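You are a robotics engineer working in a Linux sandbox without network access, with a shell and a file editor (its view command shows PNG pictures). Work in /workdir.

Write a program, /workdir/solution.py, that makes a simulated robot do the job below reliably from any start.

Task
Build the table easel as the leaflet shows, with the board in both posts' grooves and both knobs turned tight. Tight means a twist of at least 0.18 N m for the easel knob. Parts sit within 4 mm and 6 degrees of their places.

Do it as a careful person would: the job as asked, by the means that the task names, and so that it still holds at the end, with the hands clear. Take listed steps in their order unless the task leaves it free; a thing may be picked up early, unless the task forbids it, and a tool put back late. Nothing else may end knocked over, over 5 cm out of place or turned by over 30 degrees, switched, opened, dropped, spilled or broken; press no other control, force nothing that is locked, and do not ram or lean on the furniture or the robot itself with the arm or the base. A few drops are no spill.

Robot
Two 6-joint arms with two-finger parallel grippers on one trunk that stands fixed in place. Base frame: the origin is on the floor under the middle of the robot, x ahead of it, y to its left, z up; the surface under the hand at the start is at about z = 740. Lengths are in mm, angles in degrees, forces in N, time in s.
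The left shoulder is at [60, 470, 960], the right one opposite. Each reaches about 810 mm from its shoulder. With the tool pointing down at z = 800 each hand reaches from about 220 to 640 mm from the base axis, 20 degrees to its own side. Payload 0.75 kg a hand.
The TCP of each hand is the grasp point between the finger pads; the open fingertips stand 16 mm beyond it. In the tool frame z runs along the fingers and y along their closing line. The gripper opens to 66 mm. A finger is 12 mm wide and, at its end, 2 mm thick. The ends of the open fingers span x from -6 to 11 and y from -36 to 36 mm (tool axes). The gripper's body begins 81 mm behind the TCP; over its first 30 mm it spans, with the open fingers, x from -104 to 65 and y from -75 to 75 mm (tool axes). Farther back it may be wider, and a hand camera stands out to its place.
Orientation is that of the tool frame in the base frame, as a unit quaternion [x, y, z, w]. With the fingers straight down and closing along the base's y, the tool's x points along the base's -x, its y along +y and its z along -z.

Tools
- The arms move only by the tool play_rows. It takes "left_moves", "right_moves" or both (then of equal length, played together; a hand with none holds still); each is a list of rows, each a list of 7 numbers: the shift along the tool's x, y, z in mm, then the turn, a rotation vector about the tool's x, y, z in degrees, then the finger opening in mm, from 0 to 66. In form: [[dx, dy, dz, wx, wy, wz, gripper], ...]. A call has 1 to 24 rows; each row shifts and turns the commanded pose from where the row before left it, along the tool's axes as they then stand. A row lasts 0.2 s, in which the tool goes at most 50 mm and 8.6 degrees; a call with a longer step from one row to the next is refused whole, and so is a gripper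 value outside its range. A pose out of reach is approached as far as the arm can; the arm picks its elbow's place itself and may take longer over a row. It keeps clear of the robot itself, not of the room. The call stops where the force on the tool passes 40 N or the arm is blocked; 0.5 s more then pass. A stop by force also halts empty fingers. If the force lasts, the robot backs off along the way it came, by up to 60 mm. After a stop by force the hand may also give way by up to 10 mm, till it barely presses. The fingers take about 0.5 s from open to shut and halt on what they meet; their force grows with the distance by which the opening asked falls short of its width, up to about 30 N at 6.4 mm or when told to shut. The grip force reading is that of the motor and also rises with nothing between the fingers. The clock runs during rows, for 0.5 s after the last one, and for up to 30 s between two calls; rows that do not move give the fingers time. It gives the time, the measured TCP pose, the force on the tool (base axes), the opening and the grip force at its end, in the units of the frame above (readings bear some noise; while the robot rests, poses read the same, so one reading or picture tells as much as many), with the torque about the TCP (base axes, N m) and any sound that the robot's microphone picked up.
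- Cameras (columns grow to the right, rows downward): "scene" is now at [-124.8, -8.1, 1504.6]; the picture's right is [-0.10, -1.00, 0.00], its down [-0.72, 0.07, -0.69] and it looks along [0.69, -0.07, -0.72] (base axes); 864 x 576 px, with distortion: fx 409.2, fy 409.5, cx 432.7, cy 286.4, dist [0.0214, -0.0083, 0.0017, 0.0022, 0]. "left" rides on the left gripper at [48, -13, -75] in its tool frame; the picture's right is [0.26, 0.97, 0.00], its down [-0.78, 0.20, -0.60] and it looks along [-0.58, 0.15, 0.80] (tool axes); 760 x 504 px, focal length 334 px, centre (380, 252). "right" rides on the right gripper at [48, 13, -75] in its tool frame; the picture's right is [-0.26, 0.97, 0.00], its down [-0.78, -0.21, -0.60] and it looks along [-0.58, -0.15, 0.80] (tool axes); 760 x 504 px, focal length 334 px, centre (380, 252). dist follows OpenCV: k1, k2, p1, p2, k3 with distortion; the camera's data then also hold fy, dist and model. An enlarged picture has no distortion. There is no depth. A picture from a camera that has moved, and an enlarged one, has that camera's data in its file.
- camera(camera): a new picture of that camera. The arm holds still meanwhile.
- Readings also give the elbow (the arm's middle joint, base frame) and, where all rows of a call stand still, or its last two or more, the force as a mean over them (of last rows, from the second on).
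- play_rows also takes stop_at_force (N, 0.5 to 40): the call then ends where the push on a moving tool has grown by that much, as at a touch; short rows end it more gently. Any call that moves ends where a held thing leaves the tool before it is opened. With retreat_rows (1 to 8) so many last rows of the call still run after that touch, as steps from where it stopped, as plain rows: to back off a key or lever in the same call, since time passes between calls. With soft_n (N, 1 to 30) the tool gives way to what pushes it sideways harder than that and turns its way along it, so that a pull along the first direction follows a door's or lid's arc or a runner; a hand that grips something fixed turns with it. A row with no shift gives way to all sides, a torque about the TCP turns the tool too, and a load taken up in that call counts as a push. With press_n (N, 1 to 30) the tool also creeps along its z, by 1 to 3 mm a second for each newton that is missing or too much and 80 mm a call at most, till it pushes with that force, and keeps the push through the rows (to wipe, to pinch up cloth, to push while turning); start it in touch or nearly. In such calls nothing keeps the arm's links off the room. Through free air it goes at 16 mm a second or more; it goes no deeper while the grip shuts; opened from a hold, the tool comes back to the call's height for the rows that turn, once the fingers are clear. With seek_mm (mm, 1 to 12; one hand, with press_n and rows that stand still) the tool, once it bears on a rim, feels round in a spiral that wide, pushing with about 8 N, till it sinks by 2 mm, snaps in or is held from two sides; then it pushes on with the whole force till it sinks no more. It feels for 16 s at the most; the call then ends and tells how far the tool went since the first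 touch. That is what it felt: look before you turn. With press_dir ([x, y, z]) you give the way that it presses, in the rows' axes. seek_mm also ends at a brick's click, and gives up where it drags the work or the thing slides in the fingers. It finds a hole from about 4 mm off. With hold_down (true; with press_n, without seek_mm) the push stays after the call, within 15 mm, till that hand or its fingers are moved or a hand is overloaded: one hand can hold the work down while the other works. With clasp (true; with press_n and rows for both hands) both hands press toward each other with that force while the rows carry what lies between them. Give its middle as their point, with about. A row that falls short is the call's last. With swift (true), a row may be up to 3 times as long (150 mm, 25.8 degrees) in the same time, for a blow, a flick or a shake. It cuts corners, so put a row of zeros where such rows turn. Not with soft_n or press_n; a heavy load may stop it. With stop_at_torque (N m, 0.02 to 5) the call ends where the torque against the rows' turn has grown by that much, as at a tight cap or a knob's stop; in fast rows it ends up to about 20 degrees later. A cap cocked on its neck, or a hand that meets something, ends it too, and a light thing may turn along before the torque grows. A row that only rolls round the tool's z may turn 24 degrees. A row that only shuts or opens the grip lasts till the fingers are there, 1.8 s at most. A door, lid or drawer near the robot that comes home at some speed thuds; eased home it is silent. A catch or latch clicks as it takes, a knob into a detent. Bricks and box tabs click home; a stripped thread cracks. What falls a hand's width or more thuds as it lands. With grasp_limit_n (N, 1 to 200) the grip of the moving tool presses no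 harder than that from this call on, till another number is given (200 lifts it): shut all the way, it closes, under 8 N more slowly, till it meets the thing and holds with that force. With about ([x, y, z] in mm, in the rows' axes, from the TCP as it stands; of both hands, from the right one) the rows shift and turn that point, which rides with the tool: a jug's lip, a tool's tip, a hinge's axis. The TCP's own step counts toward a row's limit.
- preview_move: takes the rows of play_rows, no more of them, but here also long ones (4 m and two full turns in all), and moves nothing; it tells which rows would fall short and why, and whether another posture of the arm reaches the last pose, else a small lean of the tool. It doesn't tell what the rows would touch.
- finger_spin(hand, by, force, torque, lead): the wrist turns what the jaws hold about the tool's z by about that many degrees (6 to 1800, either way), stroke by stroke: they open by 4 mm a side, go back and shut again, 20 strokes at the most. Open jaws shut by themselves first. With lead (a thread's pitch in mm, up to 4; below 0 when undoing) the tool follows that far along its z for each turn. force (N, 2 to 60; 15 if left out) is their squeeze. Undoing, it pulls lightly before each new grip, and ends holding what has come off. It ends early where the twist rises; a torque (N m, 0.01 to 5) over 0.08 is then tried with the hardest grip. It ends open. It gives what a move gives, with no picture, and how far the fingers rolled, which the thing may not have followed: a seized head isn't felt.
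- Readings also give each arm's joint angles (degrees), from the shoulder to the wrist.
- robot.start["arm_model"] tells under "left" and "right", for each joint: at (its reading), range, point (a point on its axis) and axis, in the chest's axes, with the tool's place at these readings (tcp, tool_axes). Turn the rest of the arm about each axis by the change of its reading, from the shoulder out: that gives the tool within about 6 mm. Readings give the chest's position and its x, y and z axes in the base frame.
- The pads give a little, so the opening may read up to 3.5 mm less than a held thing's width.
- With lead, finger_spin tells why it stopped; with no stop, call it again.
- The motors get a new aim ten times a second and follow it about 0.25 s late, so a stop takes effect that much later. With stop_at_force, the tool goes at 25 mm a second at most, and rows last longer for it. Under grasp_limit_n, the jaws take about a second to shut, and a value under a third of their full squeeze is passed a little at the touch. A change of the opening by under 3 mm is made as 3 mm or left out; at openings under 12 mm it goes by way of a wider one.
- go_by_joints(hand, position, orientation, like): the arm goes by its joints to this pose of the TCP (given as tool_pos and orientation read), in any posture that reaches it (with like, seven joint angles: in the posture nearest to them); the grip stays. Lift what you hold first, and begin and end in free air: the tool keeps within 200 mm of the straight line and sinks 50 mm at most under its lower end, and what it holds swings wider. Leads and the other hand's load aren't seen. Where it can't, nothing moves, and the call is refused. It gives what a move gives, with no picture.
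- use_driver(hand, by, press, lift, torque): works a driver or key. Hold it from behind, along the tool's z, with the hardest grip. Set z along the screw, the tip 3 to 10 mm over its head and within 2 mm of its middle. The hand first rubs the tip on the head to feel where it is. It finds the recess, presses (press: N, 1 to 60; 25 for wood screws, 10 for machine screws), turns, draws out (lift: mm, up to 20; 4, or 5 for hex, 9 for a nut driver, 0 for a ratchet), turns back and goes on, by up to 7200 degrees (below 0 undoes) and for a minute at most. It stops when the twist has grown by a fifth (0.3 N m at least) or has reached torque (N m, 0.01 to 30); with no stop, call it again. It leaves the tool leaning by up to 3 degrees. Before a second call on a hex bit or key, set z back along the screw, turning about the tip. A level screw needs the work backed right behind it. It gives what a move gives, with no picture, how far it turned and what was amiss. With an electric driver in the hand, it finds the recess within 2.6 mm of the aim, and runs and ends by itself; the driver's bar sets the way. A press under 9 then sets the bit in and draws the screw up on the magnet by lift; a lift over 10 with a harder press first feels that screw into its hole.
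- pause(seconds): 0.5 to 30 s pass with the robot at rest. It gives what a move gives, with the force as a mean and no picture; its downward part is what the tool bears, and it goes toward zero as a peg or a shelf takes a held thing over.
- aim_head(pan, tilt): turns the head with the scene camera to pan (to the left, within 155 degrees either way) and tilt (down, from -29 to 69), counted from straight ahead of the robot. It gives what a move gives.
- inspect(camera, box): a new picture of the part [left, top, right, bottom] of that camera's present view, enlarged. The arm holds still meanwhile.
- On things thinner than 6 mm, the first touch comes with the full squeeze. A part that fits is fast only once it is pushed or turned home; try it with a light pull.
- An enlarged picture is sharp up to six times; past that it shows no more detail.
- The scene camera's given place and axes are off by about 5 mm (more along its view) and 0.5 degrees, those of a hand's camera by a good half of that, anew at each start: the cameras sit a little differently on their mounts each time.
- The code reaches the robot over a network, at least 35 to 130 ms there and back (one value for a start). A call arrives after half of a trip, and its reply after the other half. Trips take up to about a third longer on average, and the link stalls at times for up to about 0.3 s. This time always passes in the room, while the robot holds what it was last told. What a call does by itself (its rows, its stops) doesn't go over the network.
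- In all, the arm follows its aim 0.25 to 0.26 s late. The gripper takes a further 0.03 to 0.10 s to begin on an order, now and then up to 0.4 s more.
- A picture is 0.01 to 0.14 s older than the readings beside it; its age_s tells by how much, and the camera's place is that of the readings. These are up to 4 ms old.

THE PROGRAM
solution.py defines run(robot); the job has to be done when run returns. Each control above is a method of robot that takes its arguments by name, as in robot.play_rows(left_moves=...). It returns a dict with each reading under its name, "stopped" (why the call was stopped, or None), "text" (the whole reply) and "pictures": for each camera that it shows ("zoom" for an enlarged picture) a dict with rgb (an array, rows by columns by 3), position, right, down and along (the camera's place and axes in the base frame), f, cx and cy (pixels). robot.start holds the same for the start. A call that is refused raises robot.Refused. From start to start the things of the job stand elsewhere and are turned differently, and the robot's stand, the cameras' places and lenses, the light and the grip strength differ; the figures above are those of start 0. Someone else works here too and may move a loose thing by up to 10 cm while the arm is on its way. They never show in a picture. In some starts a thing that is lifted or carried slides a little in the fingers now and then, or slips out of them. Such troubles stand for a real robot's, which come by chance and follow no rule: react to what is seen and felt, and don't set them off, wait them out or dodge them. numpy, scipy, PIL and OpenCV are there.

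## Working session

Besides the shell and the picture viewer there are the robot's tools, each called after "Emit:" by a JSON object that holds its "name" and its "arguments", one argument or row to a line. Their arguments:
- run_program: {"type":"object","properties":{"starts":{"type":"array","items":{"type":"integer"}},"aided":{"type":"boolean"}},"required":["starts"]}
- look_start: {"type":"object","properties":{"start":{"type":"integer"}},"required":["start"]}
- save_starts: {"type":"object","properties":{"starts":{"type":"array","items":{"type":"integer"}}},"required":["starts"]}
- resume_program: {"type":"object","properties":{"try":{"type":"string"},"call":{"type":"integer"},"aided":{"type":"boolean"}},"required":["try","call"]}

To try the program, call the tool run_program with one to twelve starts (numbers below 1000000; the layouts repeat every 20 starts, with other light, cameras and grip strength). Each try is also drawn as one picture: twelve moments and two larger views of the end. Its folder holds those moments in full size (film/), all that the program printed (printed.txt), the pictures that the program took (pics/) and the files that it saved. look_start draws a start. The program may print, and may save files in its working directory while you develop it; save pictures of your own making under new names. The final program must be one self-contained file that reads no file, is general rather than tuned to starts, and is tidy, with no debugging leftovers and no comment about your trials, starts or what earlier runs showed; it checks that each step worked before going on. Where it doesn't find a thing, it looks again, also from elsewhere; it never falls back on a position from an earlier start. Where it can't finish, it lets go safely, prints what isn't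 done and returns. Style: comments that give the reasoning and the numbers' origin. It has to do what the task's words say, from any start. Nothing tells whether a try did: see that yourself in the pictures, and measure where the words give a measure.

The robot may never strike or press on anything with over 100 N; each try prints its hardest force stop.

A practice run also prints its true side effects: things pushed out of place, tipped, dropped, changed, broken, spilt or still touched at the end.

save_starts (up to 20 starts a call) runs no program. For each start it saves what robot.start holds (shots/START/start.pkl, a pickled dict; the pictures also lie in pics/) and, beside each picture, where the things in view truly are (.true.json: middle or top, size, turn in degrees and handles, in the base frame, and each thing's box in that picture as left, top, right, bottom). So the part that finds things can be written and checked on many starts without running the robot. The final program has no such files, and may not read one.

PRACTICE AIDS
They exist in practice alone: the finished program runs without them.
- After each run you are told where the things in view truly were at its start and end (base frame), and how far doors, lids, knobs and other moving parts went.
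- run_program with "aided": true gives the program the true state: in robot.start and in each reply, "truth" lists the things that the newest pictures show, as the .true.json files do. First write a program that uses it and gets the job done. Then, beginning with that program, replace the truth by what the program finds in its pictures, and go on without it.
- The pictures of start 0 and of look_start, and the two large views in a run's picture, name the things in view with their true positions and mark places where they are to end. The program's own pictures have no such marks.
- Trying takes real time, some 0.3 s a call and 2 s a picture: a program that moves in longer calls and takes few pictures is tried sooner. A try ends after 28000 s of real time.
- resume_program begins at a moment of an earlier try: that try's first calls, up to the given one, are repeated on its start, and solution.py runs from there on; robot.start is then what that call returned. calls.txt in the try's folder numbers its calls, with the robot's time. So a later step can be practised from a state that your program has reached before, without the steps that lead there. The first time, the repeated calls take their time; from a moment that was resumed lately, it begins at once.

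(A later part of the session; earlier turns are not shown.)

```bash
cd /workdir; cat src/80_skills.py
```

```text
# ---------------------------------------------------------------------------
# Skills: taking a part, setting it into its place, and moving the base.
# ---------------------------------------------------------------------------

GRIP_FORCE = dict(roll=16, cup=9)      # paper and thin plastic; all else takes the full squeeze
PUSH_FORCE = dict(post=8, fork=8, rail=6, knob=4, board=4, roll=3, cup=3)
# The task asks for 0.18 N m. The rest covers the reading's noise and the share of friction that grows with the load;
# the pads would slip from about 0.35 N m on.
TIGHT_TWIST = 0.26


class Hands:
    def __init__(self, room):
        self.room, self.planner = room, Planner(room)

    # -- through free air

    def go(self, arm, q, wary=False):
        """`wary`: makes sure before the last leg that the base, with all that stands in it, is still where it was."""
        *vias, last = self.planner.way(arm, q)
        for via in vias:
            arm.jump(via)
        if wary and not self.room.stands(self.room.base, [self.room.scene_view(corners(self.room.base))]):
            raise Trouble("the base has moved")
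        arm.jump(last)

    def go_to(self, arm, tool, near):
        q = arm.posture(tool, near, 1.0)
        if q is None:
            raise Trouble(f"the {arm.hand} arm doesn't reach")
        self.go(arm, q, wary=True)

    def home(self, arm):
        """Beside the table's corner, clear of the other arm and of the scene camera's view."""
        return arm.postures(frame(-Z, -X, (250, 520 * arm.side, 1050)))[0]

    def park(self, arm):
        if np.abs(arm.q - self.home(arm)).max() > 8:
            self.go(arm, self.home(arm))

    def calibrate(self, arm):
        """Looks at the things on the table with the wrist bent and rolled in several ways, from so high
        that the readings' errors do no harm. Where a picture doesn't match, the head looks what has moved."""
        matched = 0
        for tilt, swing, roll in ((0, 0, 0), (35, -50, 0), (35, 20, 60), (25, 70, -60)):
            target = middle(self.room.base) + (0, 120 * arm.side, 0)
            rotation = turn(Z, -35 * arm.side + swing * arm.side) @ turn(Y, -tilt) @ frame(-Z, -X) @ turn(Z, roll)
            sight = (rotation @ arm.camera.local)[:3, 2]
            tool = shift(*target - 220 * unit(sight * (1, 1, 0)) * (1 + sight[2])) @ shift(0, 0, 210) @ rotation
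            if found := arm.postures(tool, 5):
                self.go(arm, min(found, key=strain))
                try:
                    self.room.look([arm])
                    matched += 1
                except Trouble:
                    note("   no match")
                    self.park(arm)
                    self.room.review()
        self.park(arm)
        if matched < 2:
            raise Trouble(f"the {arm.hand} hand's pictures don't match the head's")

    def look_around(self):
        """What the head doesn't see may lie behind something. The hands' cameras look from above it all."""
        room = self.room
        for arm in room.arms:
            for x, y, swing in ((330, 90, -60), (480, 170, -50), (330, 330, 0), (520, 380, 0), (400, 560, 40)):
                found = arm.postures(shift(x, y * arm.side, 1080) @ turn(Z, swing * arm.side) @ turn(Y, -25) @ frame(-Z, -X), 5)
                if found and room.missing() and not arm.held:
                    self.go(arm, min(found, key=strain))
                    view = room.hand_view(arm)
                    room.complete(view, lambda points: view)
            self.park(arm)

    # -- taking

    def grip(self, plan):
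        """Looks from the standoff and from halfway, since the part may have been moved, and closes on it."""
        arm, part, grasp = plan.arm, plan.part, plan.grasp
        arm.grasp = grasp
        arm.set_grip(grasp.opening)
        self.go_to(arm, grasp.approach(part.pose)[0], plan.start)
        part.loosen((2, 2, 0.5), (0.3, 0.3, 1.5))
        for step in (1, 2):
            self.verify(arm, part, step == 1)
            tools = grasp.approach(part.pose)
            arm.move(tools[step], pace=4, free=step == 1)
        if not isinstance(grasp, Scoop):
            arm.settle(tools[2], [PINCH], 1.3, 2)
        note("at grasp", difference(arm.tool.pose, tools[2]))
        self.close(arm, grasp, part)

    def verify(self, arm, part, twins=True):
        """Looks at a part from close by. A plan no longer holds if it has left its bounds or is the wrong way round."""
        views = self.room.look([arm], [corners(part)], [part])
        if twins and self.room.turned_over(part, views, 20) or not part.bounds:
            raise Trouble(f"the {part.name} lies otherwise than was thought")

    def pick(self, plan, rise):
        arm, part, grasp = plan.arm, plan.part, plan.grasp
        self.grip(plan)
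        lay = part.pose
        if isinstance(grasp, Scoop):
            part.pose = arm.tool.pose @ inverse(grasp.local)
        arm.origin = part.seat or Berth(part.name, part.pose, lay)
        part.attach(arm.tool)
        part.allow((0.4, 0.3, 0.4), (0.5, 0.5, 0.5), grasp.point)
        part.guesses, arm.held = [], part
        above = shift(0, 0, rise + grasp.extra_rise) @ arm.tool.pose
        arm.lifted = arm.posture(above, arm.q)
        arm.move(above, free=False)
        self.check_hold(arm, [corners(part)], 1.5)
        note("lifted", arm.opening, difference(part.local, inverse(grasp.local), grasp.point))

    def close(self, arm, grasp, part):
        arm.set_grip(0, GRIP_FORCE.get(part.name, 200))
        note("closed", arm.opening, grasp.width)
        if not grasp.fits(arm.opening):
            raise Trouble(f"the fingers didn't close on the {part.name}")

    def check_hold(self, arm, spots, slide, *wanted):
        """Looks how the part lies in the fingers. They keep it centred and square between them,
        but along the pads it may have slid by some `slide` mm, and swung."""
        part, grasp = arm.held, arm.grasp
        if not grasp.holds(arm.opening):
            raise Trouble(f"the {part.name} has left the fingers")
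        point, axis = apply(part.local, grasp.point), part.local[:3, :3] @ grasp.axis
        part.local = shift(0, -point[1]) @ turn(np.cross(axis, Y), angle_between(axis, Y), point) @ part.local
        # A knob is held by its middle, so it doesn't swing; and its squat outline would tell a swing poorly.
        part.loosen(slide * np.array([1, 0.3, 1]), slide * np.array([0.2, 0.2, 1] if part.name == "knob" else [0.4, 2, 0.2]))
        self.room.look([arm], spots, [part, *wanted])

    # -- setting in

    def place(self, arm, goal):
        self.carry(arm, goal)
        self.enter(arm, goal)
        self.slide_home(arm, goal)
        self.let_go(arm, goal)

    def carry(self, arm, goal):
        """To above the goal."""
        plan = self.planner.delivery(arm, goal)
        if not plan:
            raise Trouble(f"the {arm.hand} hand can't bring the {arm.held.name} there as it holds it")
        self.go_to(arm, self.planner.over(arm, goal, plan.end @ arm.grasp.local), plan.arrival)

    def tool_for(self, arm, goal, height):
        """The tool's pose that holds the part so high over its place."""
        return shift(0, 0, height) @ goal.nearest(arm.held.pose) @ inverse(arm.held.local)

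    def tips(self, arm, goal):
        """The held part's tips in the tool's axes."""
        return apply(inverse(arm.tool.pose), goal.tips_of(arm.held.pose))

    def watch(self, arm, goal, slide, aiming=True):
        """Looks at the part and its place. What it goes into has to be in sight only while `aiming`."""
        spot = np.r_[goal.tips_of(arm.held.pose), goal.marks() + goal.depth * Z]
        self.check_hold(arm, [spot], slide, *goal.supports() * aiming)
        note("   seen", goal.miss(arm.held.pose).ravel(), difference(arm.held.pose, goal.nearest(arm.held.pose))[3:])

    def height(self, arm, goal):
        return goal.miss(arm.held.pose)[:, 2].max()

    def go_over(self, arm, goal, height, free=False):
        arm.move(self.tool_for(arm, goal, height), point=self.tips(arm, goal).mean(0), pace=4, free=free)

    def press(self, arm, goal, shake):
        arm.press(self.tips(arm, goal).mean(0), np.linspace(0, PUSH_FORCE[goal.kind], 20 if shake else 10), shake)
        note("   pressed", goal.miss(arm.held.pose).ravel())

    def lean_in(self, arm, goal, signs, tilt):
        tools, corner = self.planner.leaning(arm, goal, signs, tilt)
        arm.move(tools[0], point=corner, pace=5)
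        self.watch(arm, goal, 0.5)
        tools, corner = self.planner.leaning(arm, goal, signs, tilt)
        arm.settle(tools[1], [corner], 1.2, 3)
        note("   leaning", goal.nearest(arm.held.pose)[:2, :3] @ signs, tilt, apply(arm.tool.pose, corner) - apply(tools[1], corner))
        arm.move(*tools[2:], point=corner, pace=2, free=False)

    def drop_in(self, arm, goal, aside):
        """Lines the tips up just over the rim and lowers them."""
        self.go_over(arm, goal, goal.depth + 6, True)
        self.watch(arm, goal, 0.5)
        tips = self.tips(arm, goal)
        arm.settle(shift(*aside) @ self.tool_for(arm, goal, goal.depth + 2.5), tips, 0.65, 6)
        note("   settled", goal.miss(arm.held.pose).ravel())
        if goal.depth:
            arm.nudge(shift(*aside) @ self.tool_for(arm, goal, goal.depth - 3), tips, free=False)

    def enter(self, arm, goal):
        """Gets the part started in its place. The arm is too soft to slide it about on the rim,
        so where it lands there it is lifted and lined up anew, in one way or the other by turns."""
        self.watch(arm, goal, 1.5)
        self.carry_on(arm, goal)
        leanings = self.planner.leanings(arm, goal)
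        for attempt in range(10):
            if leanings and attempt % 3 < 2:
                self.lean_in(arm, goal, *leanings[attempt // 2 % len(leanings)])
            else:       # from the fourth try on the aim wanders, in case the pictures mislead
                self.drop_in(arm, goal, turn(Z, 137 * attempt)[:3, 0] * 0.25 * max(0, attempt - 2))
            note("   pushed", attempt, goal.miss(arm.held.pose).ravel())
            if not goal.depth or self.started(arm, goal):
                return
            arm.move(shift(0, 0, goal.depth + 9 - goal.miss(arm.held.pose)[:, 2].min()) @ arm.tool.pose, pace=4, free=False)
            self.watch(arm, goal, 1)
        raise Trouble(f"the {arm.held.name} doesn't go in")

    def started(self, arm, goal):
        """Whether the part is past the rim. Halfway down a chamfer it is held up only by the joints' friction,
        so from there it is urged on toward the middle."""
        for urge in (True, True, False):
            if goal.depth - 5 < self.height(arm, goal) < goal.depth + 1.5:
                self.press(arm, goal, 0)
            if self.height(arm, goal) > goal.depth - 1.2:
                break
            self.watch(arm, goal, 0.7)
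            height, aside = self.height(arm, goal), np.abs(goal.miss(arm.held.pose)[:, :2]).max()
            if height < goal.depth - goal.bite and aside < 3:
                return True
            if not urge or height > goal.depth - 1.2 or aside > 4:
                break
            arm.nudge(self.tool_for(arm, goal, goal.depth - 8), self.tips(arm, goal), free=False)
            note("   urged", goal.miss(arm.held.pose).ravel())
        return False

    def carry_on(self, arm, goal):
        """If the part has swung in the fingers on its way, the hand needs other room than was planned."""
        def above():
            return self.planner.over(arm, goal, self.tool_for(arm, goal, 0))

        distance, angle = gap(above(), arm.tool.pose)
        if distance > 12 or angle > 4:
            self.carry(arm, goal)
            self.watch(arm, goal, 1)
        if goal.kind == "board":        # it has 2.6 mm to spare on either side between the studs
            arm.settle(shift(0, 0, -3) @ above(), self.tips(arm, goal), 1.2, 4)

    def slide_home(self, arm, goal):
        """In short pushes, so that a jam builds up little force: the arm gives a mm for each 0.75 N.
        What sticks is pressed and shaken."""
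        stalls = 0
        while stalls < 4 and (height := self.height(arm, goal)) > 1.2 + 0.4 * stalls:
            if stalls % 2:
                self.press(arm, goal, stalls)
            else:
                self.go_over(arm, goal, max(height - 22, 0) - 3)
                note("   slid", goal.miss(arm.held.pose).ravel())
            if height - self.height(arm, goal) < 2:
                stalls += 1
                self.watch(arm, goal, 1, aiming=False)
            elif goal.depth > 50:
                stalls = 0
                self.watch(arm, goal, 0.7, aiming=False)

    def open(self, arm):
        arm.relax()
        arm.set_grip(arm.grasp.opening)
        arm.held = None

    def back_off(self, arm):
        arm.move(self.planner.retreat(arm, arm.grasp.standoff), pace=5, free=False)

    def let_go(self, arm, goal):
        """The part should drop the rest of the way into its place, but may stay as it was held."""
        part, held = arm.held, arm.held.pose
        self.open(arm)
        part.pose = goal.resting(held)
        goal.seat(part, self.room.base)
        goal.turns = 0.0
        part.guesses = [part.local @ inverse(part.pose) @ held]
        part.loosen(0.8, 1.2)
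        self.back_off(arm)
        self.verify(arm, part)
        part.guesses = []
        note("END", part.name, goal.miss(part.pose).ravel(), difference(part.pose, goal.nearest(part.pose))[3:])

    def set_down(self, arm):
        """Straight down till part or hand is about to touch, or the part is as low as it lay, and let go there."""
        part, tools = arm.held, [arm.tool.pose]
        obstacles = self.planner.obstacles(arm, [part])
        lowest = apply(arm.origin.poses()[0], part.shape.corners)[:, 2].min()
        for drop in np.arange(2, corners(part)[:, 2].min() - lowest, 2):
            lower = shift(0, 0, -drop) @ tools[0]
            movers = hand_at(arm, lower, arm.grasp.opening) + [(part.shape, lower @ part.local)]
            if not arm.trace([lower], arm.q) or clearance(movers, obstacles, 2) < 0:
                break
            tools.append(lower)
        arm.move(tools[-1], free=False)
        self.let_go(arm, arm.origin)

    # -- screwing

    def tighten(self, goal):
        """Screws a knob down stroke by stroke. Turned blindly, it would seat faster than the arm can stop, so
        the last of the thread, by the count of turns or by the pictures, goes in short steps, after each of which
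        the twist is read. It counts as tight when, down on the rail, it has borne the full twist in two separate grips."""
        knob = goal.part
        arm, q = self.planner.spinning(knob)
        arm.grasp = Grasp((0, 0, KNOB_GRIP), Y, -Z, 33, spare=21)
        arm.set_grip(arm.grasp.opening)
        self.go(arm, q, wary=True)
        self.centre(arm, goal, 2)
        frictions, borne = [], 0
        for stroke in range(16):
            self.close(arm, arm.grasp, knob)
            height, wound = THREAD_LENGTH + goal.miss(knob.pose)[0, 2], arm.q[5]
            blind = 0 if borne else 360 * min(height, THREAD_LENGTH - 0.4 - goal.turns)
            twist = self.stroke(arm, blind, np.median(frictions or [0.08]), borne)
            goal.turns += (arm.q[5] - wound) / 360
            note("   spun", stroke, round(height, 1), round(twist, 2), round(arm.q[5]), arm.opening, round(goal.turns, 2))
            self.open(arm)
            borne = borne + 1 if twist > TIGHT_TWIST else 0
            if borne == 2:
                break
            if arm.q[5] > 0:
                frictions.append(-arm.roll(-STROKE - arm.q[5]))
            self.centre(arm, goal, 0.7)
        arm.move(shift(0, 0, SPIN_STANDOFF) @ arm.tool.pose, free=False)
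        self.room.look([arm], [corners(knob)], [knob])
        height = THREAD_LENGTH + goal.miss(knob.pose)[0, 2]
        note("TIGHT", borne, round(height, 1), round(goal.turns, 2), np.round(frictions, 2))
        if borne < 2 or height > 2.5:
            raise Trouble("the knob isn't tight on the rail")
        goal.tight = True

    def centre(self, arm, goal, doubt):
        """Looks at a knob and brings the open fingers round it."""
        knob = goal.part
        knob.loosen((doubt, doubt, 1), (0.3, 0.3, 15))
        self.room.look([arm], [corners(knob)], [knob])
        tool = spin_pose(knob, arm.tool.pose[:3, 0])
        if gap(tool, arm.tool.pose)[0] > 10:
            arm.move(tool, pace=4)
            return self.centre(arm, goal, 0.7) if doubt > 1 else None
        arm.settle(tool, [PINCH], 1.0, 3)

    def stroke(self, arm, blind, friction, gently):
        """Rolls on till the wrist's travel ends, the twist is enough, or the knob starts to leave the pads,
        which then close further. The twist grows by about 0.02 N m a degree once the knob has seated."""
        twist, width = 0.0, arm.opening
        while arm.q[5] < STROKE - 3 and twist <= TIGHT_TWIST and arm.opening > width - 0.8:
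            step = 2.5 if gently or twist > 0.12 else max(blind, 12)
            step = min(step, STROKE - arm.q[5])
            twist, blind = arm.roll(step, PUSH_FORCE["knob"] - 1) - friction, blind - step
            note("      rolled", round(step, 1), round(twist, 2), arm.opening)
            gently = gently and twist > 0.03
        return twist

    def shove(self, plan, way):
        """Grips a part in its place and moves it a few mm. Each try leads by 3 mm more, which is about 0.6 N."""
        arm = plan.arm
        self.grip(plan)
        target = shift(*way) @ arm.tool.pose
        for lead in range(0, 16, 3):
            if difference(target, arm.tool.pose, PINCH)[:3] @ unit(way) > 0.7:
                arm.move(shift(*lead * unit(way)) @ target, pace=2, free=False)
                note("   shoved", lead, difference(target, arm.tool.pose, PINCH)[:3])
        self.open(arm)
        self.back_off(arm)

    # -- moving the base

    def drag(self, base, path):
        """Slides the base along a path, held at its two ends, as far as one grasp allows."""
        arms = self.room.arms
        while not (plan := self.planner.drag(base, path)):
            path = path[:-2]
            if len(path) < 2:
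                raise Trouble("the hands can't both reach the base")
        walls, runs, postures = zip(*plan)
        for arm, wall, (first, *_) in zip(arms, walls, postures):
            arm.grasp = wall
            arm.set_grip(wall.opening)
            self.go(arm, first)
        base.loosen((2, 2, 0), (0, 0, 1))
        self.room.look(arms, [corners(base)], [base])
        if gap(base.pose, path[0])[0] > 6:
            raise Trouble("the base has moved")
        for arm, tools in zip(arms, runs):
            arm.move(base.pose @ inverse(path[0]) @ tools[1], pace=5, free=False)
        try:
            for arm, wall in zip(arms, walls):
                self.close(arm, wall, base)
            self.pull(base, path, walls, [tools[1:-1] for tools in runs])
        finally:
            for arm, wall in zip(arms, walls):
                arm.relax()
                arm.set_grip(wall.opening)
            for arm in arms:
                arm.move(arm.tool.pose @ shift(0, 0, -STANDOFF), free=False)
            base.loosen((3, 3, 0), (0, 0, 2))
        self.room.look(arms, [corners(base)], [base])
        note("base", base.pose[:2, 3], heading(base.pose[:3, 0]), "wanted", path[-1][:2, 3], heading(path[-1][:3, 0]))

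    def pull(self, base, path, walls, runs):
        """The soft joints trail under the base's friction, so each hand adds a level force that grows with
        what the base trailed, up to 8 N, and takes 1.5 N of its weight."""
        arms = self.room.arms

        def pads():
            return np.array([apply(arm.tool.pose, PINCH) for arm in arms])

        holds, forces = apply(inverse(base.pose), pads()), np.zeros((2, 3))
        for k in [*range(1, len(path)), len(path) - 1]:
            spots, moves = apply(path[k], holds), {}
            for arm, tools, spot, force in zip(arms, runs, spots, forces):
                q = arm.posture(pose(tools[k][:3, :3], spot) @ shift(*-PINCH), arm.q)
                if q is None:
                    raise Trouble("the hands can't both reach the base")
                aim = arm.aim_for(q, q - arm.q) + arm.lead(q, force + 1.5 * Z)
                moves[arm.hand + "_moves"] = arm.rows(np.linspace(arm.aim, aim, 7)[1:])
            reply = self.room.robot.play_rows(**moves)
            for arm in arms:
                arm.read(reply)
                arm.aim = None if reply["stopped"] else arm.aim
            if not all(wall.holds(arm.opening) for arm, wall in zip(arms, walls)):
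                return
            swung = turn(Z, heading(pads()[1] - pads()[0]) - heading(holds[1] - holds[0]))
            base.pose = shift(*(pads().mean(0) - apply(swung, holds.mean(0)))[:2], BASE_TOP) @ swung
            forces = 0.9 * forces + 0.2 * (spots - apply(base.pose, holds))
            forces /= np.maximum(1, np.linalg.norm(forces, axis=1, keepdims=True) / 8)
            note("   dragged", k, (pads() - spots).ravel().round(), forces[:, :2].ravel().round(1), *[np.round(reply[h + "_wrist_force"]) for h in SIDE], arms[0].opening, arms[1].opening)
            if reply["stopped"]:
                return
```

```bash
cd /workdir; cat src/90_job.py; cat dev/x_drop.py
```

```text
# ---------------------------------------------------------------------------
# The job, in the leaflet's order.
# ---------------------------------------------------------------------------

class Uprights:
    """The base's frame, shifted and turned to where the two posts' tops put it. The posts have some play
    in their sockets, and board, rail and knobs have to meet them where they stand."""

    def __init__(self, goals):
        self.goals = goals

    def posts(self):
        return [goal.part for goal in self.goals if goal.part]

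    @property
    def pose(self):
        left, right = (apply(goal.part.pose if goal.part else goal.poses()[0], (0, 0, POST_LENGTH)) for goal in self.goals)
        return frame(Z, right - left, (left + right) / 2) @ shift(0, 0, SOCKET_DEPTH - POST_LENGTH)


class Builder:
    def __init__(self, robot):
        self.room = Room(robot)
        self.hands = Hands(self.room)
        self.planner = self.hands.planner
        self.goals, self.trouble = [], None
        self.bound_for, self.deliveries = None, 0       # of the part that was taken last

    @property
    def base(self):
        return self.room.base

    @property
    def carrier(self):
        return next((arm for arm in self.room.arms if arm.held), None)

    def prepare(self):
        room = self.room
        for arm in room.arms:
            room.fit_camera(arm)
            arm.jump(self.hands.home(arm))
        room.face_table()
        room.take_stock()
        if not room.all("base"):
            self.hands.look_around()
        if not room.all("base"):
            raise Trouble("the base isn't to be seen")
        for arm in room.arms:
            self.hands.calibrate(arm)
        if room.missing():
            self.hands.look_around()
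        if len(room.all("tray")) < 2:
            raise Trouble("a tray isn't to be seen")
        self.list_goals()

    def list_goals(self):
        """Of each pair the place that is harder to reach from the parts' tray comes first."""
        base, sides, flips = self.base, dict(left=-1, right=1), [a @ b for a in turns(Z, 2) for b in turns(X, 2)]
        forks = [Goal(f"{side} fork", "fork", base, shift(sides[side] * FORK_X, FORK_Y, -SOCKET_DEPTH) @ turn(Z, 90),
                      SOCKET_DEPTH, alike=turns(Z, 2)) for side in ("right", "left")]
        roll = Goal("paper roll", "roll", base, shift(0, FORK_Y, NOTCH_FLOOR + 5 - SOCKET_DEPTH) @ turn(Y, 90), 18,
                    [(0, 0, -FORK_X), (0, 0, FORK_X)], [a @ b for a in turns(Z, 12) for b in turns(X, 2)], forks)
        posts = [Goal(f"{side} post", "post", base, shift(s * POST_X, 0, -SOCKET_DEPTH) @ turn(Z, 90 + 90 * s),
                      SOCKET_DEPTH) for side, s in sides.items()]
        uprights, top = Uprights(posts), POST_LENGTH - SOCKET_DEPTH
        board = Goal("board", "board", uprights, shift(0, 0, BOARD_HEIGHT / 2), top,
                     [(s * BOARD_WIDTH / 2, 0, -BOARD_HEIGHT / 2) for s in (-1, 1)], flips, posts)
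        rail = Goal("rail", "rail", uprights, shift(0, 0, top + RAIL_THICKNESS / 2), STUD_LENGTH,
                    [(s * POST_X, 0, -RAIL_THICKNESS / 2) for s in (-1, 1)], flips, [*posts, board])
        knobs = [Goal(f"{side} knob", "knob", uprights, shift(s * POST_X, 0, top + RAIL_THICKNESS + THREAD_LENGTH),
                      STUD_LENGTH - RAIL_THICKNESS - THREAD_LENGTH, alike=turns(Z, 12), under=[rail])
                 for side, s in sides.items()]
        cups = [Goal(f"{side} cup", "cup", base, shift(sides[side] * CUP_X, CUP_Y, -SOCKET_DEPTH), SOCKET_DEPTH,
                     alike=turns(Z, 16)) for side in ("right", "left")]
        self.goals, self.rail = [*forks, roll, *posts, board, rail, *knobs, *cups], rail

    # -- the base

    def base_path(self):
        """Both studs are in reach of a hand from above only if the base lies across, near the table's edge.
        It is turned midway between the trays, by a quarter turn or so at a time, with its corners on the table."""
        right, left = sorted((corners(tray)[:, 1] for tray in self.room.all("tray")), key=np.mean)
        between, spare = (right.max() + left.min()) / 2, max(0, (left.min() - right.max()) / 2 - 138)
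        place = shift(self.room.area()[0][0] + 92, np.clip(0, between - spare, between + spare), BASE_TOP) @ turn(Z, -90)
        distance, angle = gap(place, self.base.pose)
        if distance < 22 and angle < 8:
            return None
        marks = [self.base.pose]
        if angle > 25:
            now = heading(self.base.pose[:3, 0])
            rest = wrap(-90 - now)
            pivot = shift(max(self.room.area()[0][0] + 140, 375), between, BASE_TOP)
            marks += [pivot @ turn(Z, now), pivot @ turn(Z, now + (rest if angle < 110 else rest / 2))]
        if angle < 110:
            marks.append(place)
        path = marks[:1]
        for a, b in zip(marks, marks[1:]):
            count = int(np.dot(gap(a, b), (1, 1.7)) / 16) + 1      # a recess goes 1.7 mm for each degree
            path += [blend(a, b, k / count) for k in range(1, count + 1)]
        return path

    # -- the parts

    def survey(self):
        """Clears the view, finds what has moved, and notes what has dropped into a place of its own accord."""
        for arm in self.room.arms:
            self.hands.park(arm)
        self.room.review()
        if self.room.missing():
            self.hands.look_around()
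        for part in self.room.parts():
            if not part.seat and not self.room.holder(part):
                goal = next((goal for goal in self.goals
                             if goal.kind == part.name and not goal.part and goal.met_by(part, self.base)), None)
                if goal:
                    goal.seat(part, self.base)
                elif not part.bounds:
                    part.lay(flat=False)
        checkpoint(self)

    def sunk(self, part):
        """How deep a part is in one of the places for its kind, whichever way it is turned there."""
        misses = [(goal, goal.miss(part.pose)) for goal in self.goals if goal.kind == part.name]
        return max([0] + [goal.depth - miss[:, 2].min() for goal, miss in misses if np.abs(miss[:, :2]).max() < 6])

    def rise(self, part):
        """How far a part has to be lifted to be free."""
        return max(30, self.sunk(part) + HOVER)

    def stations(self, goal):
        """Places on the easel where a part can be put to be taken anew, by the other hand or from another side."""
        if goal.kind == "post":
            return [Goal("socket", "post", self.base, goal.local @ spin, goal.depth) for spin in turns(Z, 4)[1:]]
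        if goal.kind == "fork":
            return [other for other in self.goals if other.kind == "fork" and other is not goal and not other.part]
        if goal.kind == "knob":
            top = goal.local[2, 3] - THREAD_LENGTH
            return [Goal("rail's top", "knob", goal.parent, shift(x, 0, top), 0, alike=turns(Z, 12), under=goal.under)
                    for x in (-70, -45, -20)]
        return []

    def plan(self, goal):
        """The best plan that brings a part to the goal, else to a station or a berth from where it can get there."""
        earlier = [other.part for other in self.goals[:self.goals.index(goal)]]
        parts = [part for part in self.room.all(goal.kind) if part not in earlier]

        def two_legs(part, stops):
            for stop in stops:
                first = self.planner.transfer(part, part.pose, self.rise(part), stop)
                second = first and self.planner.transfer(part, first.end, max(30, stop.depth + HOVER), goal)
                if second:
                    yield first._replace(cost=first.cost + second.cost)

        plans = [plan for part in parts if (plan := self.planner.transfer(part, part.pose, self.rise(part), goal))]
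        plans = plans or [plan for part in parts for plan in two_legs(part, self.stations(goal))]
        plans = plans or [plan for part in parts for plan in two_legs(part, itertools.islice(self.planner.berths(part), 0, 40, 4))]
        if not plans:
            raise Trouble(f"no hand can bring a {goal.kind} to its place")
        plan = min(plans, key=lambda plan: plan.cost)
        note("PLAN", goal.title, "->", plan.goal.title, round(plan.cost, 1), plan.arm.hand, plan.grasp.point, plan.start.round(), plan.arrival.round())
        return plan

    def berth(self, arm):
        """Where a held part can be put down: where it came from if that is still free, else on a tray."""
        part, origin = arm.held, arm.origin
        others = placed(thing for thing in self.room.parts() if thing is not part)
        free = origin.parent is not FURNITURE or clearance([(part.shape, shift(0, 0, 4) @ origin.local)], others) > 0
        places = itertools.chain([origin] * bool(free), self.planner.berths(part))
        return next((place for place in places if self.planner.delivery(arm, place)), None)

    def advance(self, goal, failures):
        """One step toward filling a place. After a failure, a part that is still in a hand is taken on to where
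        it was bound. If it can't get there, or has failed to three times, it is put down to be taken anew."""
        if not self.carrier:
            if any(goal in other.under and other.part for other in self.goals) and not goal.part:
                raise Trouble("other parts are in its way")
            if goal.kind != "cup" and failures < 6 and (path := self.base_path()):
                return self.hands.drag(self.base, path)
            if goal.part:
                return self.hands.tighten(goal)
            plan = self.plan(goal)
            self.bound_for, self.deliveries = plan.goal, 0
            self.hands.pick(plan, self.rise(plan.part))
        arm = self.carrier
        self.deliveries += 1
        if self.deliveries > 3 or not self.planner.delivery(arm, self.bound_for):
            return self.put_away()
        self.hands.place(arm, self.bound_for)

    def put_away(self):
        """If no berth can be reached, the hand goes back as it came and puts the part down as it now holds it."""
        arm = self.carrier
        berth = self.berth(arm)
        self.bound_for = berth or arm.origin
        note("PLAN put down ->", berth and berth.title, "[]")
        if berth:
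            return self.hands.place(arm, berth)
        self.hands.go(arm, arm.lifted)
        self.hands.set_down(arm)

    def lean(self):
        """The level shift that would bring the rail over the sockets, seen in one picture with the base."""
        rail = self.rail.part
        self.base.loosen((1, 1, 0), (0, 0, 0.5))
        for part in self.room.parts():
            if part.name in ("post", "board", "rail", "knob"):
                on_top = part.name in ("rail", "knob")
                part.loosen(on_top * np.array([0.5, 2.5, 0]), (1, 0, 0.3))
        self.room.look([], [np.r_[corners(self.base), corners(rail)]], [self.base, rail])
        note("LEAN", rail.local[:3, 3], *[knob.local[:3, 3] for knob in self.room.all("knob")])
        return -rail.local[1, 3] * self.base.pose[:3, 1]

    def set_upright(self):
        """Tightening can leave the frame leaning in its sockets by as much as the task's 4 mm allow. From half of
        that on it is set upright, held by the rail so that the knobs aren't disturbed."""
        for _ in range(3):
            way, rail = self.lean(), self.rail.part
            across = [grasp for grasp in grasps("rail", rail.pose) if grasp.axis[1]]
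            plan = np.linalg.norm(way) > 2 and self.planner.transfer(rail, rail.pose, 0, Berth("rail", rail.pose), across)
            if not plan:
                break
            self.hands.shove(plan, way)
            self.hands.park(plan.arm)

    def recover(self):
        """Frees the hands after a step went wrong. A part that is still held is lifted clear.
        One that is gone may have dropped back to where it came from, or into its place."""
        for arm in self.room.arms:
            part = arm.held
            arm.jump(arm.q)
            if part:
                arm.set_grip(0, GRIP_FORCE.get(part.name, 200))
            if part and arm.grasp.holds(arm.opening):
                arm.move(shift(0, 0, self.rise(part)) @ arm.tool.pose, free=False)
            elif part or arm.grip == 0:
                if part:
                    guesses = [part.pose, self.bound_for.resting(part.pose)]
                    part.pose = arm.origin.resting(part.pose)
                    arm.origin.seat(part, self.base)
                    part.guesses = [part.local @ inverse(part.pose) @ guess for guess in guesses]
                self.hands.open(arm)
                self.hands.back_off(arm)

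    def attempt(self, step, *arguments):
        """Whatever goes wrong in a step, the hands still have to be freed and the outcome told."""
        try:
            step(*arguments)
            return True
        except Exception as trouble:
            note("TROUBLE", step.__name__, trouble, "" if isinstance(trouble, Trouble) else _tb.format_exc())
            self.trouble = trouble
            return False

    def work(self, step, *arguments):
        worked = self.attempt(step, *arguments)
        if not worked:
            self.attempt(self.recover)
        self.attempt(self.survey)
        return worked

    def build(self):
        """Each place gets 14 steps, 8 of which may fail. The leaflet's order is binding,
        so the work ends at a place that stays empty."""
        if not self.goals and not any(self.attempt(self.prepare) for _ in range(3)):
            return print(f"Nothing is built: {self.trouble}.")
        steps, failures = Counter(), Counter()
        while (goal := next((goal for goal in self.goals if not goal.done), None)) and steps[goal] < 14 and failures[goal] < 8:
            steps[goal] += 1
            self.planner.whim = 2.0 * failures[goal]
            failures[goal] += not self.work(self.advance, goal, failures[goal])
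        cause = self.trouble
        if self.carrier:
            self.work(self.put_away)
        if self.carrier:
            self.work(self.hands.set_down, self.carrier)
        upright = not goal and any(self.work(self.set_upright) for _ in range(2))
        undone = [goal.title + " (in place, not tight)" * bool(goal.part) for goal in self.goals if not goal.done]
        unseen = [goal.title for goal in self.goals if goal.part in self.room.unseen]
        print(f"Not done: {', '.join(undone)}. Last trouble: {cause}." if undone else "The easel is built.")
        if unseen:
            print(f"Put in place, but not made out at the last look: {', '.join(unseen)}.")
        if not undone and not upright:
            print("It isn't checked that the frame stands upright.")


def run(robot):
    Builder(robot).build()

def experiment(B):
    rng=np.random.default_rng(int(abs(B.room.arms[0].q[0])*1000)); pending=[]
    carry=Hands.carry
    def dropping(self,arm,goal):
        if pending and arm.held.name!='board':
            pending.clear(); plan=self.planner.delivery(arm,goal)
            path=[arm.q]+self.planner.way(arm,plan.arrival); d=rng.uniform(40,150); p0=arm.tool.pose[:3,3]
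            for a,b in zip(path,path[1:]):
                s=next((s for s in np.linspace(0,1,60) if np.linalg.norm(arm.model(a+(b-a)*s)[:3,3]-p0)>d),None)
                arm.jump(b if s is None else a+(b-a)*s)
                if s is not None: break
            note('DROP',arm.held.name,middle(arm.held),round(d))
            arm.set_grip(arm.grasp.width+6)
            raise Trouble('dropped on purpose')
        return carry(self,arm,goal)
    Hands.carry=dropping
    Hands.tighten=lambda self,goal: setattr(goal,'tight',True)
    B.prepare(); res=[]
    for goal in B.goals:
        if any(not g.done for g in goal.under): res.append(goal.title+' skipped'); continue
        pending[:]=[1]; steps=fails=0
        while not goal.done and steps<9 and fails<4:
            steps+=1; B.planner.whim=2.0*fails; fails+=not B.work(B.advance,goal,fails)
        pending.clear()
        if B.carrier: B.work(B.put_away)
        res.append('%s %s %d'%(goal.title,'ok' if goal.done else 'FAILED',fails))
    print('; '.join(res))
```

```bash
cd /workdir; cat src/60_eyes.py
```

```text
# ---------------------------------------------------------------------------
# What is known of the room, and how it is found and kept up to date.
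# ---------------------------------------------------------------------------

KIT = dict(tray=2, base=1, board=1, roll=1, rail=1, post=2, fork=2, cup=2, knob=2)
WORK_AREA = ((180, -700), (720, 700))      # what the hands can reach of the table
FIRM = 0.4      # of a thing that is where it should be, about twice this share of edges is found; of others half
SOUND = 0.66    # the same for all the things in a picture together, when the camera is where it should be


def turns(axis, count, first=np.eye(4)):
    return [turn(axis, 360 * k / count) @ first for k in range(count)]


# The ways each thing can rest, that of the kit as delivered first. Those that share a silhouette
# form a group, listed with the turn after which that silhouette repeats.
RESTS = dict(
    tray=[(180, [np.eye(4)])],
    base=[(180, turns(Z, 2))],
    board=[(180, [turn(X, -90)])],
    roll=[(180, [turn(Y, 90)])],
    rail=[(180, [np.eye(4)]), (180, [turn(X, 90)])],
    post=[(180, [r for roll in turns(Z, 4) for r in turns(Z, 2, turn(Y, -90) @ roll)]), (90, turns(Z, 4))],
    fork=[(180, turns(Z, 2, turn(X, -90))), (180, turns(Z, 2, turn(Y, 90))), (180, [np.eye(4), turn(X, 180)])],
    cup=[(1, [np.eye(4)]), (1, [turn(X, 180)]), (180, turns(Z, 2, turn(Y, 90)))],
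    knob=[(1, [turn(Z, a) @ up for up in (np.eye(4), turn(X, 180)) for a in (0, 20, 40)]), (180, turns(Z, 2, turn(Y, 90))),
          (360, [turn(Y, 50)])])        # on the rims of its hub and its head
# Turned in these ways, a thing fills the same outline: only a stud, a groove, a notch or holes tell them apart.
TWINS = dict(base=turns(Z, 2), fork=turns(Y, 2), post=[flip @ spin for flip in turns(Y, 2) for spin in turns(Z, 4)])


def resting(shape, rotation):
    """The pose with this rotation that has the shape's middle over the origin and its lowest point on z = 0."""
    centred = rotation @ shift(*-shape.middle)
    return shift(0, 0, -apply(centred, shape.corners)[:, 2].min()) @ centred


def middle(body):
    return apply(body.pose, body.shape.middle)


def corners(body):
    return apply(body.pose, body.shape.corners)


def covers(body, point, margin=0.0):
    """Whether a point lies over a flat, oblong body."""
    local = apply(inverse(body.pose), [*point[:2], TABLE])
    return bool(np.all(np.abs(local[:2]) < body.shape.corners[:, :2].max(0) + margin))


Trial = namedtuple("Trial", "score found support firmness local bounds")


class Room:
    def __init__(self, robot):
        self.robot = robot
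        self.arms = [Arm(robot, hand) for hand in SIDE]
        self.head = Body("head")
        self.things, self.lost, self.unseen = [], [], []
        self.near_edge = None

    @property
    def base(self):
        return next(thing for thing in self.things + self.lost if thing.name == "base")

    def all(self, kind):
        return [thing for thing in self.things if thing.name == kind]

    def holder(self, thing):
        return next((arm for arm in self.arms if arm.held is thing), None)

    def bodies(self):
        return self.things + [body for arm in self.arms for body in arm.bodies]

    # -- pictures

    def fit_camera(self, arm):
        """The hand's camera sits some mm off its stated place; the fingers in its picture tell by how much."""
        picture = self.robot.camera(camera=arm.hand)["pictures"][arm.hand]
        arm.balance = white_balance(picture["rgb"])
        arm.camera.local = inverse(forward(arm.side, arm.q)) @ stated_pose(picture)
        arm.camera.allow(2.5, 0.3)
        Fit([View(picture, arm.camera)], arm.fingers, [arm.camera])

    def hand_view(self, arm):
        return View(self.robot.camera(camera=arm.hand)["pictures"][arm.hand], arm.camera, balance=arm.balance)

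    def face_table(self):
        self.robot.aim_head(pan=0, tilt=52)         # from 750 mm above the table and 550 mm short of its middle
        picture = self.robot.camera(camera="scene")["pictures"]["scene"]
        self.whole = View(picture, self.head, stated_pose(picture))
        left, top, right, bottom = self.box(cuboid(*zip(*WORK_AREA), [TABLE]), 0)
        self.balance = white_balance(picture["rgb"][top:bottom, left:right])

    def box(self, points, margin):
        """The part of the scene camera's picture round these points, in its shape and enlarged six times at most."""
        pixels, depth = self.whole.project(points)
        size = self.whole.size
        spare = margin * self.whole.focal[0] / depth.mean()
        extent = size * np.clip(((np.ptp(pixels, axis=0) + 2 * spare) / size).max(), 1 / 6, 1)
        corner = np.clip((pixels.min(0) + pixels.max(0) - extent) / 2, 0, size - extent)
        return [int(v) for v in (*corner, *(corner + extent))]

    def scene_view(self, points, margin=30):
        picture = self.robot.inspect(camera="scene", box=self.box(points, margin))["pictures"]["zoom"]
        return View(picture, self.head, stated_pose(picture), self.balance)

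    def wide_view(self):
        return self.scene_view(cuboid(*zip(*WORK_AREA), [TABLE]), 0)

    # -- following what is known

    def fit(self, views, arms=()):
        """Fits all parts, and the hands that took pictures, to these views."""
        fingers = [finger for arm in arms for finger in arm.fingers]
        return Fit(views, self.parts() + fingers, self.parts() + [arm.tool for arm in arms], self.bodies())

    def look(self, arms, spots=(), wanted=()):
        """Takes a picture from each of these hands and an enlarged one round each group of points, and learns
        from them where things are and how the arms are off. The `wanted` things have to show where expected."""
        views = [self.hand_view(arm) for arm in arms] + [self.scene_view(points) for points in spots]
        for arm in arms:
            arm.before_look()
        fit, still = self.fit(views, arms), [part for part in self.parts() if not self.holder(part)]
        adrift = [(arm, view) for arm, view in zip(arms, views) if fit.support(still, [view]) < SOUND]
        if adrift:
            trace_fit(fit, "adrift")
            fit.undo()
            for arm, view in adrift:
                self.relocate(arm, view, [t.body for t in fit.traces if t.view is view and t.body in still])
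            fit = self.fit(views, arms)
        astray = [thing for thing in wanted if fit.firmness(thing) < FIRM]
        if astray:
            trace_fit(fit, "astray")
            carried = any(thing.seat for thing in astray) and fit.firmness(self.base) < FIRM
            fit.undo()
            for thing in dict.fromkeys([self.base] * bool(carried) + astray):
                self.refind(thing, views)
            fit = self.fit(views, arms)
        trace_fit(fit)
        missed = [f"the {thing.name}" for thing in astray if fit.firmness(thing) < FIRM]
        if missed or not wanted and fit.support(still) < SOUND - 0.1:
            fit.undo()
            raise Trouble(f"{' or '.join(missed) or 'something'} isn't where it was expected")
        for arm in arms:
            arm.learn(fit)
        for thing in self.things:
            if fit.lengths([thing])[0] > 40:
                thing.doubt = thing.play
        return views

    def relocate(self, arm, view, things):
        """A hand's picture doesn't match these things. If the head sees them in their places, the arm may be
        farther off than was thought. The fit is begun from all round its pose, and taken if it then matches well."""
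        witness = Fit([self.wide_view()], things, things, self.bodies())
        witness.undo()
        if witness.support(things) < SOUND + 0.08:
            note("   relocate: things have moved", round(witness.support(things), 2))
            return
        expected, covariance = arm.tool.local, arm.covariance
        arm.covariance = covariance + 0.3 * np.diag(arm.SPREAD ** 2)
        arm.before_look()
        results = []
        for offset in 12 * np.r_[np.zeros((1, 3)), np.eye(3), -np.eye(3)]:
            arm.tool.local = shift(*offset) @ expected
            fit = Fit([view], things, [arm.tool], self.bodies())
            results.append((fit.score(*things), fit.support(things), arm.tool.local, fit))
        score, support, best, fit = max(results, key=lambda result: result[0])
        note("   relocate", arm.hand, round(score), round(support, 2), difference(best, expected))
        if support > SOUND + 0.08 and score > 60:
            arm.tool.local, fit.starts = best, [expected]
            arm.learn(fit)
        else:
            arm.tool.local, arm.covariance = expected, covariance
        arm.before_look()

    def refind(self, thing, views):
        """Tries poses round the expected one: a held part slides and swings between the pads, a loose one shifts
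        on its floor, and one in its seat has a little play. Its own guesses are tried too, free of its bounds,
        and for a loose part that fits poorly those in which it lies on something."""
        expected, bounds, holder = thing.local, thing.bounds, self.holder(thing)
        if holder:
            down = -holder.tool.pose[2, :3] * (1, 0, 1)
            guesses = [shift(*down * slide) @ turn(Y, swing, PINCH) @ expected
                       for slide in (-5, 0, 6, 12) for swing in (0, -7, 7, -15, 15, -25, 25)]
            spread = np.array([3, 0.5, 3, 1.5, 4, 1.5])
        else:
            centre, step = (bounds[0], 4) if thing.seat else (expected, 9)
            guesses = [expected] + [shift(x, y) @ centre for x, y in itertools.product((0, -step, step), repeat=2)]
            spread = np.array([4, 4, 2, 2, 2, 10 if thing.name == "knob" else 4])
        results = [self.trial(thing, views, guess, spread, bounds) for guess in guesses]
        results += [self.trial(thing, views, guess, spread) for guess in thing.guesses]
        if not thing.parent and thing is not self.base and max(result.firmness for result in results) < 2 * FIRM:
            thing.local = expected
            results += self.tumble(thing, views)
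        best = max(results, key=lambda result: (result.firmness >= FIRM, result.score - 15 * (result.bounds is not bounds)))
        found = best.firmness >= FIRM
        note("   refind", thing.name, found, difference(best.local, expected, thing.pivot), "free" * (best.bounds is not bounds), round(best.firmness, 2))
        thing.local, thing.bounds = (best.local, best.bounds) if found else (expected, bounds)
        thing.seat = thing.seat if thing.bounds else None
        thing.loosen(1, 1)
        return found

    def trial(self, thing, views, guess, spread, bounds=None):
        """Fits a thing from a guess that may be off by `spread`."""
        thing.local, thing.bounds = guess, bounds
        thing.confine()
        thing.doubt = np.diag(np.minimum(spread, (bounds[2] - bounds[1]) / 2 if bounds else spread) ** 2.0 + 1e-6)
        fit = Fit(views, [thing], [thing], self.bodies())
        found, expected = fit.lengths([thing])
        return Trial(fit.score(thing), found, found / max(expected, thing.shape.radius * 3),
                     fit.firmness(thing) * (found > 20), thing.local, bounds)

    def tumble(self, thing, views):
        """Trials of a thing that has fallen on or against others. It is tipped every way, and moved along the line
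        of sight till it lies on top of them. With so much freedom, only a good match that is in nothing else counts."""
        start, centre = thing.pose, middle(thing)
        sight = unit(views[-1].pose[:3, 3] - centre)
        others = placed([FURNITURE] + [other for other in self.things if other is not thing])
        tips = [np.eye(4)] + [turn(t[:3, 0], angle, centre) for angle, count in ((10, 6), (22, 10)) for t in turns(Z, count)]
        results = []
        for tip in tips:
            where = shift(*-15 * sight) @ tip @ start
            while clearance([(thing.shape, where)], others, 0) < -1:
                where = shift(*3 * sight) @ where
            results.append(self.trial(thing, views, where, np.array([5, 5, 5, 4, 4, 4])))
        for result in sorted(results, key=lambda result: -result.score)[:3]:       # ribs and cradles aren't known
            results += [self.trial(thing, views, shift(*up * sight) @ result.local, np.full(6, 3)) for up in (0, 12)]
        return [result for result in results
                if result.firmness > 1.3 * FIRM and clearance([(thing.shape, result.local)], others, 0) > -5]

    def turned_over(self, thing, views, margin):
        """Tries a thing's twins at one and the same pose, so that only their differences count, and takes the one
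        that is better by `margin` mm of edge. Gives whether that is another than was thought."""
        own, doubt, bounds, centre = thing.local, thing.doubt, thing.bounds, shift(*thing.shape.middle)
        twins = [own @ centre @ twin @ inverse(centre) for twin in TWINS.get(thing.name, [np.eye(4)])]
        results = [self.trial(thing, views, twin, np.zeros(6)) for twin in twins]
        best = max(results, key=lambda result: result.score)
        turned = best.score > results[0].score + 2 * margin and best.found > results[0].found + margin
        note("   twins", thing.name, [(round(r.score), round(r.found)) for r in results], turned) if len(twins) > 1 else None
        thing.local, thing.doubt, thing.bounds = (best.local, doubt, None) if turned else (own, doubt, bounds)
        thing.seat = thing.seat if thing.bounds else None
        return turned

    def stands(self, thing, views, length=0.0):
        """Whether these views show a thing just where it is thought to be, with at least so many mm of its edges."""
        fit = Fit(views, [thing], [thing], self.bodies())
        there = fit.firmness(thing) >= FIRM and fit.lengths([thing])[0] >= length
        if not there:
            fit.undo()
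        return there

    def review(self):
        """With the arms out of the way: what isn't where it was thought to be is looked for anew.
        The base comes first, since the parts in it go with it."""
        wide = self.wide_view()
        for tray in self.all("tray"):
            self.follow_tray(tray, wide)
        fit = self.fit([wide])
        trace_fit(fit)
        doubtful = [part for part in self.parts()
                    if not self.holder(part) and (part.guesses or fit.firmness(part) < 1.5 * FIRM)]
        fit.undo()      # the wide picture is too coarse to improve on the closer ones
        self.unseen = []
        for part in sorted(doubtful, key=lambda part: part.name != "base"):
            if self.base in self.lost and self.base in part.lineage():
                continue
            if not self.refind(part, [self.scene_view(corners(part))]):
                self.lose(part, wide)
            part.guesses = []
        self.complete(wide, self.scene_view)

    def lose(self, part, wide):
        """A part that has been seen in its seat may be hidden there by glare or shade.
        It is taken to have left only if one like it turns up elsewhere."""
        note("   lost", part.name, middle(part), bool(part.seat))
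        if part.seat and not part.guesses:
            found = self.search(part.name, wide, self.scene_view)
            if found and np.linalg.norm(middle(found[0]) - middle(part)) > 30:
                part.pose = found[0].pose
                part.lay(found[0].flat)
            else:
                self.unseen.append(part)
            return
        self.things.remove(part)
        self.lost.append(part)
        part.seat = None
        if part is self.base:
            self.complete(wide, self.scene_view)

    def follow_tray(self, tray, wide):
        """A tray's pale edges are faint, so it is taken to have moved only if it fits much better elsewhere."""
        if Fit([wide], [tray], [tray], self.bodies()).support([tray]) < 0.3:
            self.things.remove(tray)
            found = self.search("tray", wide, self.scene_view)
            self.add(found[0] if found else tray)

    def missing(self):
        return [kind for kind, count in KIT.items() for _ in range(count - len(self.all(kind)))]

    def complete(self, wide, close_up):
        """Looks for all that is missing; for what was lost, first where it was last seen.
        Gives the views in which things were found."""
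        for thing in self.lost[:]:
            view = close_up(corners(thing))
            if view.shows(corners(thing)).all() and self.stands(thing, [view], thing.shape.radius * 2):
                self.lost.remove(thing)
                self.things.append(thing)
        views = []
        for kind in self.missing():
            if found := self.search(kind, wide, close_up):
                self.add(found[0])
                views.append(found[1])
        return views

    # -- finding things

    def floor(self, kind, point):
        """The height that a thing rests at there. The board's ribs are 12 mm high, the roll's cradle 2 mm."""
        if kind not in ("tray", "base"):
            if any(covers(base, point) for base in self.all("base")):
                return BASE_TOP
            if any(covers(tray, point) for tray in self.all("tray")):
                return TRAY_FLOOR + dict(board=12, roll=2).get(kind, 0)
        return TABLE

    def area(self):
        """The trays stand a little in from the table's near edge; its wooden front lies nearer than they."""
        if self.near_edge is None and len(self.all("tray")) == 2:
            self.near_edge = min(corners(tray)[:, 0].min() for tray in self.all("tray"))
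        return ((self.near_edge - 12, WORK_AREA[0][1]), WORK_AREA[1]) if self.near_edge else WORK_AREA

    def parts(self):
        return [thing for thing in self.things if thing.name != "tray"]

    def candidates(self, kind, wide, close_up):
        """Things of this kind, lying flat, that might explain a patch of its colour in the view `wide`.
        Each comes with the share of its edges that its closer view bears out; an unusual way to rest counts less."""
        shape, eye = SHAPES[kind], wide.pose[:3, 3]
        for group, (period, rotations) in enumerate(RESTS[kind]):
            rest = resting(shape, rotations[0])
            usual = TABLE if kind in ("tray", "base") else TRAY_FLOOR + 12 * (kind == "board")
            lift = apply(rest, shape.middle)[2]
            for _, x, y, angle in sightings(wide, shape, rest, usual, period, self.area(), self.things)[:6]:
                ray = np.array([x, y, usual + lift]) - eye
                spot = eye + ray * (BASE_TOP + lift - eye[2]) / ray[2]
                floor = self.floor(kind, spot if self.floor(kind, spot) == BASE_TOP else (x, y))
                spot = eye + ray * (floor + lift - eye[2]) / ray[2]
                place = shift(*spot[:2], floor) @ turn(Z, angle)
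                view = close_up(apply(place @ rest, shape.corners))
                tests = [self.test(kind, place @ resting(shape, rotation), view) for rotation in rotations]
                _, support, thing = max(tests, key=lambda test: test[0])
                self.turned_over(thing, [view], 0)
                ray = middle(thing) - view.pose[:3, 3]
                thing.pose = shift(*ray * (floor + lift - middle(thing)[2]) / ray[2]) @ thing.pose      # back on its floor
                thing.lay()
                note("   cand", kind, group, np.round([_, x, y, angle], 2), np.round(support, 2))
                yield support - 0.05 * bool(group), thing, view

    def search(self, kind, wide, close_up):
        """Looks for one more thing of this kind; `close_up` gives a view of some points. Gives the thing and its view,
        or None. Of a thing that lies flat some nine tenths of the edges are found; one that was lost may lie tipped."""
        results, fallen = [], kind != "base" and any(thing.name == kind for thing in self.lost)
        for result in self.candidates(kind, wide, close_up):
            results.append(result)
            if result[0] > (0.85 if fallen else 0.7):
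                break
        else:
            for _, thing, view in sorted(results, key=lambda result: -result[0])[:4] if fallen else ():
                tipped = Body(kind, thing.shape, thing.local)
                tipped.allow(0, 0, thing.shape.middle)
                if trials := self.tumble(tipped, [view]):
                    best = max(trials, key=lambda trial: trial.score)
                    tipped.local = best.local
                    self.turned_over(tipped, [view], 0)
                    tipped.lay(flat=False)
                    note("   tipped", kind, middle(tipped), round(best.support, 2))
                    results.append((best.support - 0.08, tipped, view))
        support, thing, view = max(results, key=lambda result: result[0], default=(0, None, None))
        return (thing, view) if support > (0.35 if kind == "tray" else 0.5) else None

    def add(self, found):
        """A thing that was lost keeps its body, so that whatever is attached to it follows."""
        thing = next((thing for thing in self.lost if thing.name == found.name), found)
        if thing is not found:
            self.lost.remove(thing)
            note("   found", thing.name, middle(found), found.pose[2, :3])
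            thing.pose = found.pose
            thing.lay(found.flat)
        self.things.append(thing)

    def test(self, kind, where, view):
        """How well a thing fits near this pose: its score, the share of its edges that is found, and its body.
        The camera's place is least sure along its view, by a hundredth, so in a second fit the thing may go that way."""
        thing = Body(kind, SHAPES[kind], where)
        thing.allow((6, 6, 0), (0, 0, 12 if kind == "knob" else 5), thing.shape.middle)
        Fit([view], [thing], [thing], self.bodies())
        sight = middle(thing) - view.pose[:3, 3]
        thing.doubt = variances((0.7, 0.7, 0), (0, 0, 0.7)) + block_diag(np.outer(sight, sight) / 100 ** 2, np.zeros((3, 3)))
        fit = Fit([view], [thing], [thing], self.bodies())
        found, expected = fit.lengths([thing])
        return fit.score(thing), found / max(expected, thing.shape.radius * 3), thing

    def take_stock(self):
        """Finds the kit. Things of known size on a level table also show how the head's camera is off."""
        self.things, self.lost, self.near_edge = [], [], None
        wide = self.wide_view()
        views = self.complete(wide, self.scene_view)
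        self.head.allow((5, 5, 7), 0.5, wide.pose[:3, 3])
        for things, free in ((self.parts(), [self.head]), (self.all("tray"), [])):
            for thing in things:
                thing.doubt = variances((8, 8, 0), (0, 0, 3))
            if things:
                fit = Fit(views, things, things + free, self.bodies())
                trace_fit(fit)
        for thing in self.things:
            thing.doubt = thing.play
        self.near_edge = None       # to be taken anew from the trays as they are now known
```

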